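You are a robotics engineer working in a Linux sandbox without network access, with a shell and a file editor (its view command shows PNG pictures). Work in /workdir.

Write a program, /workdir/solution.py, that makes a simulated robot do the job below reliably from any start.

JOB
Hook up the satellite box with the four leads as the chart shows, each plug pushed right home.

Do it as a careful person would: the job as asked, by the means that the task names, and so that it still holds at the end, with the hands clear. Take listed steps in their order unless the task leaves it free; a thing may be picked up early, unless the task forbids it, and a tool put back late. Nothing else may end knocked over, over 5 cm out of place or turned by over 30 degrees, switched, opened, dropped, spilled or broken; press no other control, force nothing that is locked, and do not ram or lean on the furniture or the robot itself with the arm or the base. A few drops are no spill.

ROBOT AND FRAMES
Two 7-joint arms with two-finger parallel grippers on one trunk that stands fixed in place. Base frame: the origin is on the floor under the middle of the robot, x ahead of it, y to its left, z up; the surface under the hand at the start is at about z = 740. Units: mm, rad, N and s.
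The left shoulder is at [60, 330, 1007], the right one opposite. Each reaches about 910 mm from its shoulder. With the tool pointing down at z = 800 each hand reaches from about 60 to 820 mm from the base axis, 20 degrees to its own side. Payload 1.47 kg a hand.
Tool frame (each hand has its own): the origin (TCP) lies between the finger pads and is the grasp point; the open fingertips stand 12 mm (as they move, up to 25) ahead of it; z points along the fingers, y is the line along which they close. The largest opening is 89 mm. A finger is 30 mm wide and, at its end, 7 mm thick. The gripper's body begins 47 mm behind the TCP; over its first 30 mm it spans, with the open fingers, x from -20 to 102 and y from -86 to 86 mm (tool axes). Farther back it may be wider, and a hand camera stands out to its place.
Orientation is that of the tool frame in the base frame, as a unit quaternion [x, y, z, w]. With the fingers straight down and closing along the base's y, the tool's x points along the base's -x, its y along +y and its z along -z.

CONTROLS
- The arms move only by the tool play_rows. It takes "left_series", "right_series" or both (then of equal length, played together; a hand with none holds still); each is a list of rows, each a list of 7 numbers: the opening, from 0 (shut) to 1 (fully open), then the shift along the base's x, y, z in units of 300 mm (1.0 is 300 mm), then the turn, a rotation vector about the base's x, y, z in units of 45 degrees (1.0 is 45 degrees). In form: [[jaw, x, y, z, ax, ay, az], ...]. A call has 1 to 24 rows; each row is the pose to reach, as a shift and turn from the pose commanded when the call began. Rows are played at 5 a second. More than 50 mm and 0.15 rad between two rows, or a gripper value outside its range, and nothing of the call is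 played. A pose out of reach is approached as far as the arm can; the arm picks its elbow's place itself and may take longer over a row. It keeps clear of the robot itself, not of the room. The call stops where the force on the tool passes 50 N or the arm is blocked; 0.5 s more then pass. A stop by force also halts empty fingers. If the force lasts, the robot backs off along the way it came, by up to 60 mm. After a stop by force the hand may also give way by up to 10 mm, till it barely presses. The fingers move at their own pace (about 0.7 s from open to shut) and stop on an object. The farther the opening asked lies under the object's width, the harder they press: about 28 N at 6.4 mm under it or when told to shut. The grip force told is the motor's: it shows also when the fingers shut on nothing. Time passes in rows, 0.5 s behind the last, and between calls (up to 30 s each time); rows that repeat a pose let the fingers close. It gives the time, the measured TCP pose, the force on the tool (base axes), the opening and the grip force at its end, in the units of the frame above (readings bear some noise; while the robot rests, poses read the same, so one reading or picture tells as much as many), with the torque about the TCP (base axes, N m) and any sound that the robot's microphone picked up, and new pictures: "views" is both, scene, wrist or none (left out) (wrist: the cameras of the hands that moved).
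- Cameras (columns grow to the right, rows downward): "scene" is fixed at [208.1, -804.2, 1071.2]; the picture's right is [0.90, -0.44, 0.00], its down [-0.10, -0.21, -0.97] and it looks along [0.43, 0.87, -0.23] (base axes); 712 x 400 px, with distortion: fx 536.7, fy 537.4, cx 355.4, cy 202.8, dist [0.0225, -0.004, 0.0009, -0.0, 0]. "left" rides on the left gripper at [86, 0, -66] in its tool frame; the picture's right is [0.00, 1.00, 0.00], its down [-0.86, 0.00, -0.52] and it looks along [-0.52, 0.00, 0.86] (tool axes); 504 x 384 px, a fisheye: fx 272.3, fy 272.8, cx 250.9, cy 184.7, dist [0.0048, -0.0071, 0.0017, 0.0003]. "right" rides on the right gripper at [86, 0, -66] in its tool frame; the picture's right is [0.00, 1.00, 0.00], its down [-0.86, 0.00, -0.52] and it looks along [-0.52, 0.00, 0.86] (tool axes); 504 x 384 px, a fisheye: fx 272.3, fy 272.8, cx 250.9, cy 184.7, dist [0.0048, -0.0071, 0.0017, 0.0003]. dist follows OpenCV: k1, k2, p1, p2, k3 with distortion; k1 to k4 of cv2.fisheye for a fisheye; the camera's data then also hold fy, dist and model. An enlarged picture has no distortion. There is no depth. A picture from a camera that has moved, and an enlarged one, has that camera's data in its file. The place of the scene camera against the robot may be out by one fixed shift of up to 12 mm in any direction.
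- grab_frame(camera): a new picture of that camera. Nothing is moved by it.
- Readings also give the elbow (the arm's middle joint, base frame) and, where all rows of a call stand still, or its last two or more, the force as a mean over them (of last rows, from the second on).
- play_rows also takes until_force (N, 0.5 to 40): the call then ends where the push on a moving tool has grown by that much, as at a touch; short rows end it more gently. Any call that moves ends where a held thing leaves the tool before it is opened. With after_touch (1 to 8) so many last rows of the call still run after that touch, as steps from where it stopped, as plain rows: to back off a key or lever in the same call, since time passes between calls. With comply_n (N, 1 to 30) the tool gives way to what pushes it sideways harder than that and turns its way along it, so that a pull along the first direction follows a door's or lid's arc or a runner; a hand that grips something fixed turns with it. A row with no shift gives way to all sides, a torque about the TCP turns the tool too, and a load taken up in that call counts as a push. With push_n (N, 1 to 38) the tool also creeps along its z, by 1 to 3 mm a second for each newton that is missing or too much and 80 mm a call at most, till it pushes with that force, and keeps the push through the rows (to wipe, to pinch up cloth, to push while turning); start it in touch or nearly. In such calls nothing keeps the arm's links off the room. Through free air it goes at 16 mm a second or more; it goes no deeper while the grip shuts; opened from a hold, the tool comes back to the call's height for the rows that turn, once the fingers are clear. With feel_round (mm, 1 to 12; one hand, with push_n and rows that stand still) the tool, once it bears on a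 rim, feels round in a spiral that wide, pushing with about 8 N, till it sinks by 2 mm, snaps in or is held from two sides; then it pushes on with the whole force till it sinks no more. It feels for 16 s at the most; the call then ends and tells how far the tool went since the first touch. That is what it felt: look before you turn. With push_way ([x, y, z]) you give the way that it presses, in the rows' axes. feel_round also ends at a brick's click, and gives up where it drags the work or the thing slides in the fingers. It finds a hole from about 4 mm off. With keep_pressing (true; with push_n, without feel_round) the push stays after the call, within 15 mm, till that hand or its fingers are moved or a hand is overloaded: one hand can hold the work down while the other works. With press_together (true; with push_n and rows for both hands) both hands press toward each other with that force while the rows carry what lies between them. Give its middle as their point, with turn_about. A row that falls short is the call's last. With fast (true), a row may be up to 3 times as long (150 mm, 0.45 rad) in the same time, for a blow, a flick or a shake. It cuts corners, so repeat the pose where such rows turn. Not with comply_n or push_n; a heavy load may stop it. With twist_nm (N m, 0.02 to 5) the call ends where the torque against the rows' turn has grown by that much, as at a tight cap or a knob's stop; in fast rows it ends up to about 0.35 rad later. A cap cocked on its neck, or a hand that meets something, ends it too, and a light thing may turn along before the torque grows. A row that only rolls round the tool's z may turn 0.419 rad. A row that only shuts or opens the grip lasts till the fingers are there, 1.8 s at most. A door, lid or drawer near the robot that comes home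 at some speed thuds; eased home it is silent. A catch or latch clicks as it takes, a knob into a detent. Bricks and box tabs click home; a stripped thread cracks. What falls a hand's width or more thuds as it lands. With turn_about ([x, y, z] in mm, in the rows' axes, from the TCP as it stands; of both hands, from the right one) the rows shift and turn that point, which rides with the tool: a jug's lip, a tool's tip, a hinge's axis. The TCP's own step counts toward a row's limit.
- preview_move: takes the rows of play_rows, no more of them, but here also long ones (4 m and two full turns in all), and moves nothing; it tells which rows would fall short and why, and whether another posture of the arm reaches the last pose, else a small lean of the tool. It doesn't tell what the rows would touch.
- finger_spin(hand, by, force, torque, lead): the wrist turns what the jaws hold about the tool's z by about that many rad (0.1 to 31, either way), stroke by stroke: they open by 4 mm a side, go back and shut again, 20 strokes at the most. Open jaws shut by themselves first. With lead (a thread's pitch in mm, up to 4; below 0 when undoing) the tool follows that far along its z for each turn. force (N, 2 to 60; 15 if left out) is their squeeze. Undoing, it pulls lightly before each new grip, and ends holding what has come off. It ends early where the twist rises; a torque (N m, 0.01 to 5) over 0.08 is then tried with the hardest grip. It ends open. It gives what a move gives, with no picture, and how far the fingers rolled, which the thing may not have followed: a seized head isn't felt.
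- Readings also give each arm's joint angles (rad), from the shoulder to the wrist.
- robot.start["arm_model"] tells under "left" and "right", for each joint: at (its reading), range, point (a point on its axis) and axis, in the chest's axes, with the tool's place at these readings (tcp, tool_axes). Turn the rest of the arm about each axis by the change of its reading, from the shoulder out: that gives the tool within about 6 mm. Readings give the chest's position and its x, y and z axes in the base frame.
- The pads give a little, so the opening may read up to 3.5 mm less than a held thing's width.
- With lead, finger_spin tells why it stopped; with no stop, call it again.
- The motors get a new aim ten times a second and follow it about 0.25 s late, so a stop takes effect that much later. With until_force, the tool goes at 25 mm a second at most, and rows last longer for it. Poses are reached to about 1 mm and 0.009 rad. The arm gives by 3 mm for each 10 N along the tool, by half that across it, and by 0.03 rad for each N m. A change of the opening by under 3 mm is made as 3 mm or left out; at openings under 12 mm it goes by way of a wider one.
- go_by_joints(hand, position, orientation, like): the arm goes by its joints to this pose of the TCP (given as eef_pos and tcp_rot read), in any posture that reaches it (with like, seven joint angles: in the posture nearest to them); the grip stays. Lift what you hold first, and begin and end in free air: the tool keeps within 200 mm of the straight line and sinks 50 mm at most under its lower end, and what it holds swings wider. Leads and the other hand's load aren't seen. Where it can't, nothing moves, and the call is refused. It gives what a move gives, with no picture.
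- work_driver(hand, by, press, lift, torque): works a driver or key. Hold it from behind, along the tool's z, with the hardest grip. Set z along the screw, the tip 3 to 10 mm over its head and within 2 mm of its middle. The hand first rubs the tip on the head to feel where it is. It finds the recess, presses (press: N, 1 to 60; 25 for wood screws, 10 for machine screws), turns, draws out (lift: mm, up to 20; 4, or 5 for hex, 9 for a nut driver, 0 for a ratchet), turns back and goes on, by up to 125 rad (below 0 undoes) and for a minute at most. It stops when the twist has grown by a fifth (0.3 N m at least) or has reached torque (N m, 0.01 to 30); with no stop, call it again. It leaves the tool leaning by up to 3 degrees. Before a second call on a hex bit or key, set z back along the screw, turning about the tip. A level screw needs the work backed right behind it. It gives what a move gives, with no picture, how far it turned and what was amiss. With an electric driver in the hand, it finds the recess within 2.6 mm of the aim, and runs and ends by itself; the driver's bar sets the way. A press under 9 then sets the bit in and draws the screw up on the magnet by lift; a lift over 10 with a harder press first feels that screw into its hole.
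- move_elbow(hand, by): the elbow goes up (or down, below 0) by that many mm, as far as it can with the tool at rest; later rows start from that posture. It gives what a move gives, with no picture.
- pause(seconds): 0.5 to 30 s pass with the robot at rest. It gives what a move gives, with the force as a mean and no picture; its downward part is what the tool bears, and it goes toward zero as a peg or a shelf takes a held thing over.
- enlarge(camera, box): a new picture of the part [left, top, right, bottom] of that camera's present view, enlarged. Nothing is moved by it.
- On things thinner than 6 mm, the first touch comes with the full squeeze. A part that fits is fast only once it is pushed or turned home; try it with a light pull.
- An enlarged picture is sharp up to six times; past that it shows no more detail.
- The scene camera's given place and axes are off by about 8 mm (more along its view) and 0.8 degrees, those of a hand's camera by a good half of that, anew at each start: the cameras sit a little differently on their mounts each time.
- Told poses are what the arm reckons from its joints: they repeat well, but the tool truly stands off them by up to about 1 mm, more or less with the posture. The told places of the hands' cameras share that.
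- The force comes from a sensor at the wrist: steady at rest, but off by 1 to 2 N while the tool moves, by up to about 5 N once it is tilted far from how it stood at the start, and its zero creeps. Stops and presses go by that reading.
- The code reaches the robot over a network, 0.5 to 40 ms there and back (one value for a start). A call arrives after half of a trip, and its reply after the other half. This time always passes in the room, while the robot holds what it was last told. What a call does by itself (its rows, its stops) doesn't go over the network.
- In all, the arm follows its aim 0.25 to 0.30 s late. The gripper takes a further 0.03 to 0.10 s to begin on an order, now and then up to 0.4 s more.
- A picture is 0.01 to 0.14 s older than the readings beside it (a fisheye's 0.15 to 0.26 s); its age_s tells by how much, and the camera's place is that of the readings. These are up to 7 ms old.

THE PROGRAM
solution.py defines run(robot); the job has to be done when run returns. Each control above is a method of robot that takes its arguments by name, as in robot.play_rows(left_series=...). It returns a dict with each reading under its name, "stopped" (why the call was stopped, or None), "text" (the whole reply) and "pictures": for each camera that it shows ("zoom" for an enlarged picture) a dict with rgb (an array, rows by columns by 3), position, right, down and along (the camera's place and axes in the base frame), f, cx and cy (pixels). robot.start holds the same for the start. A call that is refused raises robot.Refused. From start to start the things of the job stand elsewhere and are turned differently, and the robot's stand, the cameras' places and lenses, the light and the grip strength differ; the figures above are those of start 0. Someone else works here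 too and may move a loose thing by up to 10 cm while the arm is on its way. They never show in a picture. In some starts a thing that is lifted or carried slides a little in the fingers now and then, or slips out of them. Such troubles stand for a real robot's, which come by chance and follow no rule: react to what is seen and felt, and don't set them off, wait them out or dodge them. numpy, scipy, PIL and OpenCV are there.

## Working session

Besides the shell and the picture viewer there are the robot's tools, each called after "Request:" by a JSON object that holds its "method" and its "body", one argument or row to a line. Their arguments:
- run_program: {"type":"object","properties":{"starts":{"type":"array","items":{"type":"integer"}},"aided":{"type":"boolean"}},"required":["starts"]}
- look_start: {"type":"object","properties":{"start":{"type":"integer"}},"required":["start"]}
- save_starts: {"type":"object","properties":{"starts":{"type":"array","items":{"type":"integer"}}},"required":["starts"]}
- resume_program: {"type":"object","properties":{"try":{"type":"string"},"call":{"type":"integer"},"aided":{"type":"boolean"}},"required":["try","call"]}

Start 0 reads:
clock: 0.0
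left_eef_pos: [457.4, 274.9, 1027.8]
left_tcp_rot: [0.0, 1.0, 0.0, 0.0]
left_force: [0.0, 0.0, 0.0]
left_ft_torque: [0.0, 0.0, 0.0]
left_grip_width: 88.8
left_grip_force: 0.0
left_joint angles: [1.213, -0.459, -0.897, 2.122, -0.365, 1.335, -2.684]
left_elbow: [63.1, 439.1, 1284.0]
right_eef_pos: [426.5, -180.0, 1026.3]
right_tcp_rot: [0.0, 1.0, 0.0, 0.0]
right_force: [0.0, 0.0, 0.0]
right_ft_torque: [0.0, 0.0, 0.0]
right_grip_width: 88.8
right_grip_force: 0.0
right_joint angles: [1.428, -0.466, -0.866, 2.143, -0.361, 1.33, -2.433]
right_elbow: [85.0, -436.0, 1284.1]
chest position: [0.1, 0.1, 1007.0]
chest axes: [[1.0, -0.0002, 0.0], [0.0002, 1.0, 0.0], [0.0, 0.0, 1.0]]
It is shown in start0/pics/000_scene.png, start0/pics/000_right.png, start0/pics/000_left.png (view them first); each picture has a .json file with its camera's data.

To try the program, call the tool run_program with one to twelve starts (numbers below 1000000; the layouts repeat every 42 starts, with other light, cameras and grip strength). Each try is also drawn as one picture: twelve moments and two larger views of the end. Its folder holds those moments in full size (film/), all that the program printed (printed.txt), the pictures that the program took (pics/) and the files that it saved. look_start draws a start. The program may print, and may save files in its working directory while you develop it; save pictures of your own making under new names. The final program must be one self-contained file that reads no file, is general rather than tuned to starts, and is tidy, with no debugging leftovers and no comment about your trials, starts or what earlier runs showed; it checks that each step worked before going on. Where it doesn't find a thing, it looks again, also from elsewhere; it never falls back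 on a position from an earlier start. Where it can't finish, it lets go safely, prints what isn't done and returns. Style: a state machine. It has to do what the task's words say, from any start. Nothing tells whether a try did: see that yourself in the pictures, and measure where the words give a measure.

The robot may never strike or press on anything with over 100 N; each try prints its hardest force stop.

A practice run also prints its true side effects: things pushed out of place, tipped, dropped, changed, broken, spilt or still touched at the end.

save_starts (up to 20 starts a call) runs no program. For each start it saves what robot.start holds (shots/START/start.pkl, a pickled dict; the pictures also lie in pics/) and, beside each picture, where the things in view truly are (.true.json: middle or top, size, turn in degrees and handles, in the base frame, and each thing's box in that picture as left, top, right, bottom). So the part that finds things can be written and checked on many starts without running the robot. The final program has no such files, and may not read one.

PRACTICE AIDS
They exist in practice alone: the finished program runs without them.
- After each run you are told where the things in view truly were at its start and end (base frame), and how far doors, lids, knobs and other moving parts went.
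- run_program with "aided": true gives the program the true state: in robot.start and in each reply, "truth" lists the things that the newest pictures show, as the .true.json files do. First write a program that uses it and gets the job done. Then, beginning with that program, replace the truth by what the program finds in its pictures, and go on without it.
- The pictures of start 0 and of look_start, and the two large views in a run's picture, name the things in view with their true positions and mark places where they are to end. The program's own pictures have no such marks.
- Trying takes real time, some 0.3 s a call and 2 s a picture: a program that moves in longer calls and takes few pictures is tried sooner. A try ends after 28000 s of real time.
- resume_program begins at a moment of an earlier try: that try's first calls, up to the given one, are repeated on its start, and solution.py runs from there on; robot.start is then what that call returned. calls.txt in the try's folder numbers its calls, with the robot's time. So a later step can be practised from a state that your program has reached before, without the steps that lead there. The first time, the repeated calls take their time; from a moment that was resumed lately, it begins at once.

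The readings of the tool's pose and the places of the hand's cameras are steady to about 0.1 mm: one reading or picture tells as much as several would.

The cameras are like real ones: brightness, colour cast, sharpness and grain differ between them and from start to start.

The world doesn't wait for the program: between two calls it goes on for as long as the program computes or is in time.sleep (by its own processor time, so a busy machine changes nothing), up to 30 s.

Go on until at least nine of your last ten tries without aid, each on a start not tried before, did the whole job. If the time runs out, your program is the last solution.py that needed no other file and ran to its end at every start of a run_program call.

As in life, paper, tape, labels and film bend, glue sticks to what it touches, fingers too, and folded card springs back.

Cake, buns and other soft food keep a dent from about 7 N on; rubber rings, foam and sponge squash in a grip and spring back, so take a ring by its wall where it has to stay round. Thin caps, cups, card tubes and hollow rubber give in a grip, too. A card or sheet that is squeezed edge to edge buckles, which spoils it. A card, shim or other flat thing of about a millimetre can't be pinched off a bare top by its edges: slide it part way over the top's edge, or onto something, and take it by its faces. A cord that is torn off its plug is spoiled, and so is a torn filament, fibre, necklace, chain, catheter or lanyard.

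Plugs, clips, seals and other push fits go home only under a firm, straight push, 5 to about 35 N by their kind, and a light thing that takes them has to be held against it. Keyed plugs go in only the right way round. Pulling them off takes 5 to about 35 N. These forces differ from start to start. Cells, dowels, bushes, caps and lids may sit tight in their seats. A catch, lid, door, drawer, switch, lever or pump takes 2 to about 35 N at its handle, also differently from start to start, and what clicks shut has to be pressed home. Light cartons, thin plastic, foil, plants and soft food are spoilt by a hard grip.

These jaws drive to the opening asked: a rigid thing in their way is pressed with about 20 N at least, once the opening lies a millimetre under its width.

```bash
cd /workdir; ls -laR . | head -50; cat start0/pics/*.json
```

```text
.:
total 16
drwxr-xr-x  4 agent agent 4096 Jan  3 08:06 .
drwxr-xr-x 22 root  root  4096 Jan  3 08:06 ..
drwxr-xr-x  2 agent agent 4096 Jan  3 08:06 pics
drwxr-xr-x  3 agent agent 4096 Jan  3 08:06 start0

./pics:
total 8
drwxr-xr-x 2 agent agent 4096 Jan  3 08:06 .
drwxr-xr-x 4 agent agent 4096 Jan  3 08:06 ..

./start0:
total 12
drwxr-xr-x 3 agent agent 4096 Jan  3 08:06 .
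drwxr-xr-x 4 agent agent 4096 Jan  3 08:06 ..
drwxr-xr-x 2 agent agent 4096 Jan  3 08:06 pics

./start0/pics:
total 944
drwxr-xr-x 2 agent agent   4096 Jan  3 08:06 .
drwxr-xr-x 3 agent agent   4096 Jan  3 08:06 ..
-rw-r--r-- 1 agent agent    265 Jan  1  1970 000_left.json
-rw-r--r-- 1 agent agent 264105 Jan  1  1970 000_left.png
-rw-r--r-- 1 agent agent    269 Jan  1  1970 000_right.json
-rw-r--r-- 1 agent agent 298832 Jan  1  1970 000_right.png
-rw-r--r-- 1 agent agent    272 Jan  1  1970 000_scene.json
-rw-r--r-- 1 agent agent 379304 Jan  1  1970 000_scene.png
{"position": [371.4, 274.7, 1093.7], "right": [0.001, 1.0, 0.002], "down": [0.856, -0.0019, 0.5171], "along": [0.5171, 0.0011, -0.856], "f": 272.3, "cx": 250.9, "cy": 184.7, "fy": 272.8, "dist": [0.0048, -0.0071, 0.0017, 0.0003], "model": "fisheye", "age_s": 0.228}{"position": [339.4, -180.2, 1092.9], "right": [0.0005, 1.0, 0.0022], "down": [0.8555, -0.0016, 0.5178], "along": [0.5178, 0.0016, -0.8555], "f": 272.3, "cx": 250.9, "cy": 184.7, "fy": 272.8, "dist": [0.0048, -0.0071, 0.0017, 0.0003], "model": "fisheye", "age_s": 0.21}{"position": [208.1, -804.2, 1071.2], "right": [0.8987, -0.4386, 0.0], "down": [-0.1005, -0.2059, -0.9734], "along": [0.4269, 0.8748, -0.2291], "f": 536.7, "cx": 355.4, "cy": 202.8, "fy": 537.4, "dist": [0.0225, -0.004, 0.0009, -0.0, 0], "model": "radial", "age_s": 0.082}
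```

View /workdir/start0/pics/000_scene.png

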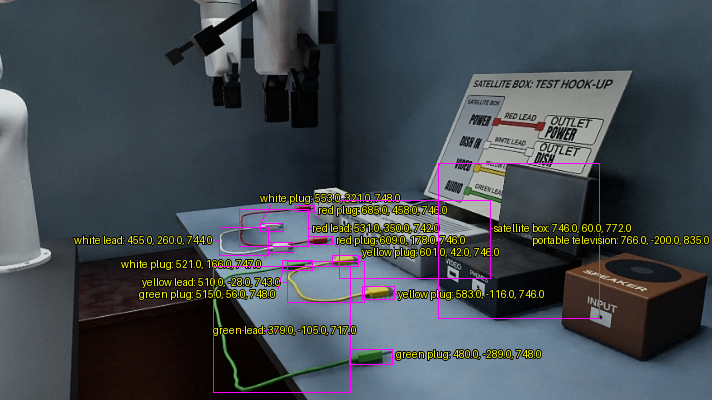

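View /workdir/start0/pics/000_right.png

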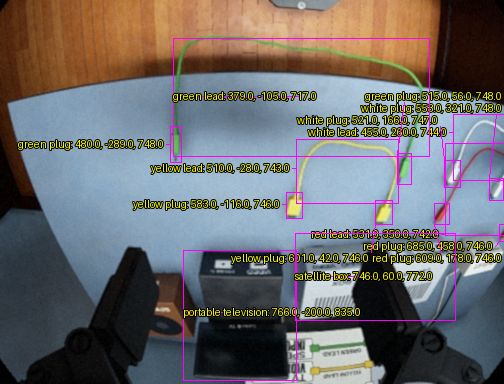

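View /workdir/start0/pics/000_left.png

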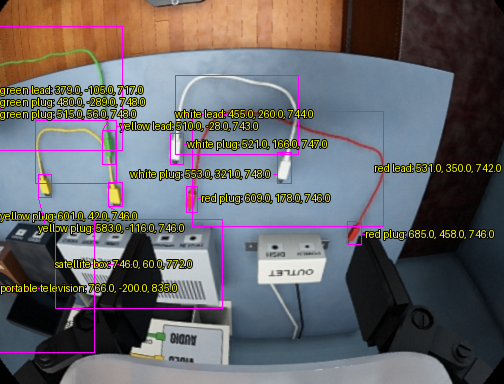

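Request:
{"method": "save_starts", "body": {
  "starts": [0,1,2,3,4,5,6,7,8,9,10,11,12,13,14,15,16,17,18,19]
}}

```text
shots/0: start.pkl, pics/000_scene.true.json, pics/000_right.true.json, pics/000_left.true.json
shots/1: start.pkl, pics/000_scene.true.json, pics/000_right.true.json, pics/000_left.true.json
shots/2: start.pkl, pics/000_scene.true.json, pics/000_right.true.json, pics/000_left.true.json
shots/3: start.pkl, pics/000_scene.true.json, pics/000_right.true.json, pics/000_left.true.json
shots/4: start.pkl, pics/000_scene.true.json, pics/000_right.true.json, pics/000_left.true.json
shots/5: start.pkl, pics/000_scene.true.json, pics/000_right.true.json, pics/000_left.true.json
shots/6: start.pkl, pics/000_scene.true.json, pics/000_right.true.json, pics/000_left.true.json
shots/7: start.pkl, pics/000_scene.true.json, pics/000_right.true.json, pics/000_left.true.json
shots/8: start.pkl, pics/000_scene.true.json, pics/000_right.true.json, pics/000_left.true.json
shots/9: start.pkl, pics/000_scene.true.json, pics/000_right.true.json, pics/000_left.true.json
shots/10: start.pkl, pics/000_scene.true.json, pics/000_right.true.json, pics/000_left.true.json
shots/11: start.pkl, pics/000_scene.true.json, pics/000_right.true.json, pics/000_left.true.json
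shots/12: start.pkl, pics/000_scene.true.json, pics/000_right.true.json, pics/000_left.true.json
shots/13: start.pkl, pics/000_scene.true.json, pics/000_right.true.json, pics/000_left.true.json
shots/14: start.pkl, pics/000_scene.true.json, pics/000_right.true.json, pics/000_left.true.json
shots/15: start.pkl, pics/000_scene.true.json, pics/000_right.true.json, pics/000_left.true.json
shots/16: start.pkl, pics/000_scene.true.json, pics/000_right.true.json, pics/000_left.true.json
shots/17: start.pkl, pics/000_scene.true.json, pics/000_right.true.json, pics/000_left.true.json
shots/18: start.pkl, pics/000_scene.true.json, pics/000_right.true.json, pics/000_left.true.json
shots/19: start.pkl, pics/000_scene.true.json, pics/000_right.true.json, pics/000_left.true.json
```

```bash
cd /workdir; nproc; free -g; python3 -c "import cv2,scipy,numpy,sys;print(cv2.__version__,scipy.__version__,numpy.__version__,sys.version)"; pip list 2>/dev/null; fc-list | head; which gcc g++ cc
```

```text
2
               total        used        free      shared  buff/cache   available
Mem:               3           0           3           0           0           3
Swap:              0           0           0
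4.12.0 1.16.1 2.3.5 3.13.15 (main, Aug  5 2026, 12:25:43) [GCC 15.3.0]bash: fc-list: command not found
which: no gcc in (/usr/local/sbin:/usr/local/bin:/usr/sbin:/usr/bin:/sbin:/bin)
which: no g++ in (/usr/local/sbin:/usr/local/bin:/usr/sbin:/usr/bin:/sbin:/bin)
which: no cc in (/usr/local/sbin:/usr/local/bin:/usr/sbin:/usr/bin:/sbin:/bin)
```

Request:
{"method": "save_starts", "body": {
  "starts": [20,21,22,23,24,25,26,27,28,29,30,31,32,33,34,35,36,37,38,39]
}}

```text
shots/20: start.pkl, pics/000_scene.true.json, pics/000_right.true.json, pics/000_left.true.json
shots/21: start.pkl, pics/000_scene.true.json, pics/000_right.true.json, pics/000_left.true.json
shots/22: start.pkl, pics/000_scene.true.json, pics/000_right.true.json, pics/000_left.true.json
shots/23: start.pkl, pics/000_scene.true.json, pics/000_right.true.json, pics/000_left.true.json
shots/24: start.pkl, pics/000_scene.true.json, pics/000_right.true.json, pics/000_left.true.json
shots/25: start.pkl, pics/000_scene.true.json, pics/000_right.true.json, pics/000_left.true.json
shots/26: start.pkl, pics/000_scene.true.json, pics/000_right.true.json, pics/000_left.true.json
shots/27: start.pkl, pics/000_scene.true.json, pics/000_right.true.json, pics/000_left.true.json
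shots/28: start.pkl, pics/000_scene.true.json, pics/000_right.true.json, pics/000_left.true.json
shots/29: start.pkl, pics/000_scene.true.json, pics/000_right.true.json, pics/000_left.true.json
shots/30: start.pkl, pics/000_scene.true.json, pics/000_right.true.json, pics/000_left.true.json
shots/31: start.pkl, pics/000_scene.true.json, pics/000_right.true.json, pics/000_left.true.json
shots/32: start.pkl, pics/000_scene.true.json, pics/000_right.true.json, pics/000_left.true.json
shots/33: start.pkl, pics/000_scene.true.json, pics/000_right.true.json, pics/000_left.true.json
shots/34: start.pkl, pics/000_scene.true.json, pics/000_right.true.json, pics/000_left.true.json
shots/35: start.pkl, pics/000_scene.true.json, pics/000_right.true.json, pics/000_left.true.json
shots/36: start.pkl, pics/000_scene.true.json, pics/000_right.true.json, pics/000_left.true.json
shots/37: start.pkl, pics/000_scene.true.json, pics/000_right.true.json, pics/000_left.true.json
shots/38: start.pkl, pics/000_scene.true.json, pics/000_right.true.json, pics/000_left.true.json
shots/39: start.pkl, pics/000_scene.true.json, pics/000_right.true.json, pics/000_left.true.json
```

Request:
{"method": "save_starts", "body": {
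  "starts": [40,41,42,43,44,45,84,85]
}}

```text
shots/40: start.pkl, pics/000_scene.true.json, pics/000_right.true.json, pics/000_left.true.json
shots/41: start.pkl, pics/000_scene.true.json, pics/000_right.true.json, pics/000_left.true.json
shots/42: start.pkl, pics/000_scene.true.json, pics/000_right.true.json, pics/000_left.true.json
shots/43: start.pkl, pics/000_scene.true.json, pics/000_right.true.json, pics/000_left.true.json
shots/44: start.pkl, pics/000_scene.true.json, pics/000_right.true.json, pics/000_left.true.json
shots/45: start.pkl, pics/000_scene.true.json, pics/000_right.true.json, pics/000_left.true.json
shots/84: start.pkl, pics/000_scene.true.json, pics/000_right.true.json, pics/000_left.true.json
shots/85: start.pkl, pics/000_scene.true.json, pics/000_right.true.json, pics/000_left.true.json
```

```bash
cd /workdir; ls shots/0 shots/0/pics; cat shots/0/pics/000_scene.true.json; echo; cat shots/0/pics/000_left.true.json; python3 -c "
import pickle
s=pickle.load(open('shots/0/start.pkl','rb'))
for k,v in s.items():
    if k=='pictures':
        for c,p in v.items(): print(c,{a:(b if a!='rgb' else b.shape) for a,b in p.items()})
    else: print(k,repr(v))
"
```

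```text
shots/0:
pics
start.pkl

shots/0/pics:
000_left.json
000_left.png
000_left.true.json
000_right.json
000_right.png
000_right.true.json
000_scene.json
000_scene.png
000_scene.true.json
{"time_s": 0.0, "things": [{"name": "red lead", "centre": [531.0, 350.0, 742.0], "corners": [[663.0, 464.0, 746.0], [533.0, 476.0, 742.0], [475.0, 231.0, 742.0], [587.0, 184.0, 746.0]], "top_z": 746.0, "box": [239, 209, 308, 246]}, {"name": "red plug", "centre": [685.0, 458.0, 746.0], "size": [13.0, 13.0, 50.0], "yaw": -105.0, "tilt": 90, "foot_top_z": [740.0, 753.0], "box": [295, 205, 314, 211]}, {"name": "red plug", "centre": [609.0, 178.0, 746.0], "size": [13.0, 13.0, 50.0], "yaw": -105.0, "tilt": 90, "foot_top_z": [740.0, 753.0], "box": [308, 236, 332, 244]}, {"name": "white lead", "centre": [455.0, 260.0, 744.0], "corners": [[531.0, 326.0, 749.0], [447.0, 324.0, 745.0], [425.0, 199.0, 742.0], [499.0, 170.0, 747.0]], "top_z": 749.0, "box": [219, 227, 268, 255]}, {"name": "white plug", "centre": [553.0, 321.0, 748.0], "size": [15.0, 15.0, 49.0], "yaw": -101.0, "tilt": 88, "foot_top_z": [740.0, 757.0], "box": [260, 223, 283, 231]}, {"name": "white plug", "centre": [521.0, 166.0, 747.0], "size": [15.0, 15.0, 49.0], "yaw": -101.0, "tilt": 90, "foot_top_z": [740.0, 755.0], "box": [268, 242, 293, 252]}, {"name": "yellow lead", "centre": [510.0, -28.0, 743.0], "corners": [[579.0, 45.0, 746.0], [501.0, 37.0, 742.0], [485.0, -92.0, 742.0], [561.0, -114.0, 746.0]], "top_z": 746.0, "box": [287, 261, 364, 302]}, {"name": "yellow plug", "centre": [601.0, 42.0, 746.0], "size": [21.0, 12.0, 49.0], "yaw": -95.0, "tilt": 90, "foot_top_z": [740.0, 752.0], "box": [332, 255, 358, 266]}, {"name": "yellow plug", "centre": [583.0, -116.0, 746.0], "size": [21.0, 12.0, 49.0], "yaw": -96.0, "tilt": 90, "foot_top_z":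 [740.0, 752.0], "box": [362, 286, 394, 299]}, {"name": "green lead", "centre": [379.0, -105.0, 717.0], "corners": [[490.0, 58.0, 747.0], [381.0, 55.0, 741.0], [345.0, -262.0, 729.0], [455.0, -286.0, 748.0]], "top_z": 748.0, "box": [213, 266, 350, 392]}, {"name": "green plug", "centre": [515.0, 56.0, 748.0], "size": [12.0, 12.0, 54.0], "yaw": -94.0, "tilt": 90, "foot_top_z": [740.0, 755.0], "box": [282, 260, 312, 270]}, {"name": "green plug", "centre": [480.0, -289.0, 748.0], "size": [12.0, 12.0, 54.0], "yaw": -97.0, "tilt": 90, "foot_top_z": [740.0, 755.0], "box": [349, 349, 392, 364]}, {"name": "portable television", "centre": [766.0, -200.0, 835.0], "size": [170.0, 163.0, 190.0], "yaw": -90.0, "tilt": 0, "foot_top_z": [740.0, 930.0], "box": [438, 163, 599, 318]}, {"name": "satellite box", "centre": [746.0, 60.0, 772.0], "size": [300.0, 150.0, 64.0], "yaw": -88.0, "tilt": 0, "foot_top_z": [740.0, 804.0], "box": [339, 200, 490, 278]}]}
{"time_s": 0.0, "things": [{"name": "red lead", "centre": [531.0, 350.0, 742.0], "corners": [[663.0, 464.0, 746.0], [533.0, 476.0, 742.0], [475.0, 231.0, 742.0], [587.0, 184.0, 746.0]], "top_z": 746.0, "box": [192, 111, 383, 226]}, {"name": "red plug", "centre": [685.0, 458.0, 746.0], "size": [13.0, 13.0, 50.0], "yaw": -105.0, "tilt": 90, "foot_top_z": [740.0, 753.0], "box": [347, 221, 361, 244]}, {"name": "red plug", "centre": [609.0, 178.0, 746.0], "size": [13.0, 13.0, 50.0], "yaw": -105.0, "tilt": 90, "foot_top_z": [740.0, 753.0], "box": [186, 186, 197, 212]}, {"name": "white lead", "centre": [455.0, 260.0, 744.0], "corners": [[531.0, 326.0, 749.0], [447.0, 324.0, 745.0], [425.0, 199.0, 742.0], [499.0, 170.0, 747.0]], "top_z": 749.0, "box": [175, 75, 298, 154]}, {"name": "white plug", "centre": [553.0, 321.0, 748.0], "size": [15.0, 15.0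, 49.0], "yaw": -101.0, "tilt": 88, "foot_top_z": [740.0, 757.0], "box": [277, 152, 291, 183]}, {"name": "white plug", "centre": [521.0, 166.0, 747.0], "size": [15.0, 15.0, 49.0], "yaw": -101.0, "tilt": 90, "foot_top_z": [740.0, 755.0], "box": [170, 133, 183, 164]}, {"name": "yellow lead", "centre": [510.0, -28.0, 743.0], "corners": [[579.0, 45.0, 746.0], [501.0, 37.0, 742.0], [485.0, -92.0, 742.0], [561.0, -114.0, 746.0]], "top_z": 746.0, "box": [35, 120, 116, 183]}, {"name": "yellow plug", "centre": [601.0, 42.0, 746.0], "size": [21.0, 12.0, 49.0], "yaw": -95.0, "tilt": 90, "foot_top_z": [740.0, 752.0], "box": [108, 182, 122, 206]}, {"name": "yellow plug", "centre": [583.0, -116.0, 746.0], "size": [21.0, 12.0, 49.0], "yaw": -96.0, "tilt": 90, "foot_top_z": [740.0, 752.0], "box": [38, 174, 51, 197]}, {"name": "green lead", "centre": [379.0, -105.0, 717.0], "corners": [[490.0, 58.0, 747.0], [381.0, 55.0, 741.0], [345.0, -262.0, 729.0], [455.0, -286.0, 748.0]], "top_z": 748.0, "box": [-37, 26, 122, 150]}, {"name": "green plug", "centre": [515.0, 56.0, 748.0], "size": [12.0, 12.0, 54.0], "yaw": -94.0, "tilt": 90, "foot_top_z": [740.0, 755.0], "box": [102, 130, 115, 164]}, {"name": "green plug", "centre": [480.0, -289.0, 748.0], "size": [12.0, 12.0, 54.0], "yaw": -97.0, "tilt": 90, "foot_top_z": [740.0, 755.0], "box": [-27, 129, -15, 156]}, {"name": "portable television", "centre": [766.0, -200.0, 835.0], "size": [170.0, 163.0, 190.0], "yaw": -90.0, "tilt": 0, "foot_top_z": [740.0, 930.0], "box": [-11, 219, 94, 352]}, {"name": "satellite box", "centre": [746.0, 60.0, 772.0], "size": [300.0, 150.0, 64.0], "yaw": -88.0, "tilt": 0, "foot_top_z": [740.0, 804.0], "box": [55, 219, 222, 308]}]}stopped None
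text 'clock: 0.0\nleft_eef_pos: [457.4, 274.9, 1027.8]\nleft_tcp_rot: [0.0, 1.0, 0.0, 0.0]\nleft_force: [0.0, 0.0, 0.0]\nleft_ft_torque: [0.0, 0.0, 0.0]\nleft_grip_width: 88.8\nleft_grip_force: 0.0\nleft_joint angles: [1.213, -0.459, -0.897, 2.122, -0.365, 1.335, -2.684]\nleft_elbow: [63.1, 439.1, 1284.0]\nright_eef_pos: [426.5, -180.0, 1026.3]\nright_tcp_rot: [0.0, 1.0, 0.0, 0.0]\nright_force: [0.0, 0.0, 0.0]\nright_ft_torque: [0.0, 0.0, 0.0]\nright_grip_width: 88.8\nright_grip_force: 0.0\nright_joint angles: [1.428, -0.466, -0.866, 2.143, -0.361, 1.33, -2.433]\nright_elbow: [85.0, -436.0, 1284.1]\nchest position: [0.1, 0.1, 1007.0]\nchest axes: [[1.0, -0.0002, 0.0], [0.0002, 1.0, 0.0], [0.0, 0.0, 1.0]]'
clock 0.0
left_eef_pos [457.4, 274.9, 1027.8]
left_tcp_rot [0.0, 1.0, 0.0, 0.0]
left_force [0.0, 0.0, 0.0]
left_ft_torque [0.0, 0.0, 0.0]
left_grip_width 88.8
left_grip_force 0.0
left_joint angles [1.213, -0.459, -0.897, 2.122, -0.365, 1.335, -2.684]
left_elbow [63.1, 439.1, 1284.0]
right_eef_pos [426.5, -180.0, 1026.3]
right_tcp_rot [0.0, 1.0, 0.0, 0.0]
right_force [0.0, 0.0, 0.0]
right_ft_torque [0.0, 0.0, 0.0]
right_grip_width 88.8
right_grip_force 0.0
right_joint angles [1.428, -0.466, -0.866, 2.143, -0.361, 1.33, -2.433]
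right_elbow [85.0, -436.0, 1284.1]
chest position [0.1, 0.1, 1007.0]
chest axes [[1.0, -0.0002, 0.0], [0.0002, 1.0, 0.0], [0.0, 0.0, 1.0]]
scene {'position': array([ 208.1, -804.2, 1071.2]), 'right': array([ 0.8987, -0.4386,  0.    ]), 'down': array([-0.1005, -0.2059, -0.9734]), 'along': array([ 0.4269,  0.8748, -0.2291]), 'f': 536.7, 'cx': 355.4, 'cy': 202.8, 'fy': 537.4, 'dist': array([ 0.0225, -0.004 ,  0.0009, -0.    ,  0.    ]), 'model': 'radial', 'age_s': 0.082, 'rgb': (400, 712, 3)}
right {'position': array([ 339.4, -180.2, 1092.9]), 'right': array([5.0e-04, 1.0e+00, 2.2e-03]), 'down': array([ 0.8555, -0.0016,  0.5178]), 'along': array([ 0.5178,  0.0016, -0.8555]), 'f': 272.3, 'cx': 250.9, 'cy': 184.7, 'fy': 272.8, 'dist': array([ 0.0048, -0.0071,  0.0017,  0.0003]), 'model': 'fisheye', 'age_s': 0.21, 'rgb': (384, 504, 3)}
left {'position': array([ 371.4,  274.7, 1093.7]), 'right': array([0.001, 1.   , 0.002]), 'down': array([ 0.856 , -0.0019,  0.5171]), 'along': array([ 0.5171,  0.0011, -0.856 ]), 'f': 272.3, 'cx': 250.9, 'cy': 184.7, 'fy': 272.8, 'dist': array([ 0.0048, -0.0071,  0.0017,  0.0003]), 'model': 'fisheye', 'age_s': 0.228, 'rgb': (384, 504, 3)}
arm_model {'left': {'at': [1.21248, -0.45955, -0.89727, 2.12197, -0.36425, 1.335, -2.68379], 'range': [[-3.05433, 3.05433], [-2.02458, 2.05949], [-3.05433, 3.05433], [-0.05236, 3.15905], [-3.05433, 3.05433], [-1.65806, 3.10669], [-3.05433, 3.05433]], 'point': [[60.0, 330.0, 0.0], [60.0, 330.0, 0.0], [14.4, 451.7, 262.6], [63.2, 438.6, 277.1], [389.2, 308.6, 267.5], [389.2, 308.6, 267.5], [457.4, 275.0, 170.5]], 'axis': [[0.0, 0.0, -1.0], [0.9365, 0.3507, 0.0], [0.1555, -0.4153, -0.8963], [0.3385, 0.8748, -0.3466], [-0.872, 0.4301, 0.2338], [0.4423, 0.8969, -0.0002], [0.0003, 0.0001, 1.0]], 'slides': [False, False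, False, False, False, False, False], 'tcp': [457.3, 274.9, 20.7], 'tool_axes': [[-1.0, 0.0003, 0.0003], [0.0003, 1.0, -0.0001], [-0.0003, -0.0001, -1.0]]}, 'right': {'at': [1.42785, -0.46688, -0.86551, 2.14239, -0.36076, 1.33029, -2.43334], 'range': [[-3.05433, 3.05433], [-2.02458, 2.05949], [-3.05433, 3.05433], [-0.05236, 3.15905], [-3.05433, 3.05433], [-1.65806, 3.10669], [-3.05433, 3.05433]], 'point': [[60.0, -330.0, 0.0], [60.0, -330.0, 0.0], [41.2, -460.5, 261.6], [85.1, -436.1, 277.0], [368.7, -229.3, 266.0], [368.7, -229.3, 266.0], [426.5, -179.9, 169.0]], 'axis': [[0.0, 0.0, 1.0], [-0.9898, 0.1424, 0.0], [-0.0641, -0.4455, 0.893], [-0.5449, 0.7653, 0.3427], [0.7378, 0.6318, -0.2377], [-0.6504, 0.7596, -0.0002], [0.0004, 0.0002, -1.0]], 'slides': [False, False, False, False, False, False, False], 'tcp': [426.5, -179.8, 19.2], 'tool_axes': [[-1.0, 0.0001, -0.0004], [0.0001, 1.0, 0.0002], [0.0004, 0.0002, -1.0]]}}
```

```bash
cd /workdir; mkdir -p v dev; cat > dev/mont.py <<'E'
import sys
from PIL import Image, ImageDraw
def mont(files,out,cols=3,scale=1.0,labels=None):
    ims=[Image.open(f).convert('RGB') if isinstance(f,str) else Image.fromarray(f) for f in files]
    w=int(max(i.width for i in ims)*scale);h=int(max(i.height for i in ims)*scale)
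    rows=(len(ims)+cols-1)//cols
    M=Image.new('RGB',(w*cols,h*rows))
    for k,i in enumerate(ims):
        i=i.resize((int(i.width*scale),int(i.height*scale)),Image.LANCZOS)
        lab=labels[k] if labels else (files[k] if isinstance(files[k],str) else str(k))
        ImageDraw.Draw(i).text((3,3),lab[-40:],fill=(255,255,0))
        M.paste(i,((k%cols)*w,(k//cols)*h))
    M.save(out)
if __name__=='__main__':
    mont(sys.argv[4:],sys.argv[1],int(sys.argv[2]),float(sys.argv[3]))
E
python3 dev/mont.py v/a.png 3 0.9 $(for i in 0 1 2 3 4 5 6 7 8 9 10 11; do echo shots/$i/pics/000_scene.png; done)
python3 dev/mont.py v/b.png 4 0.95 $(for i in 0 1 2 3 4 5 ; do echo shots/$i/pics/000_right.png shots/$i/pics/000_left.png; done)
```

```text
(no output)
```

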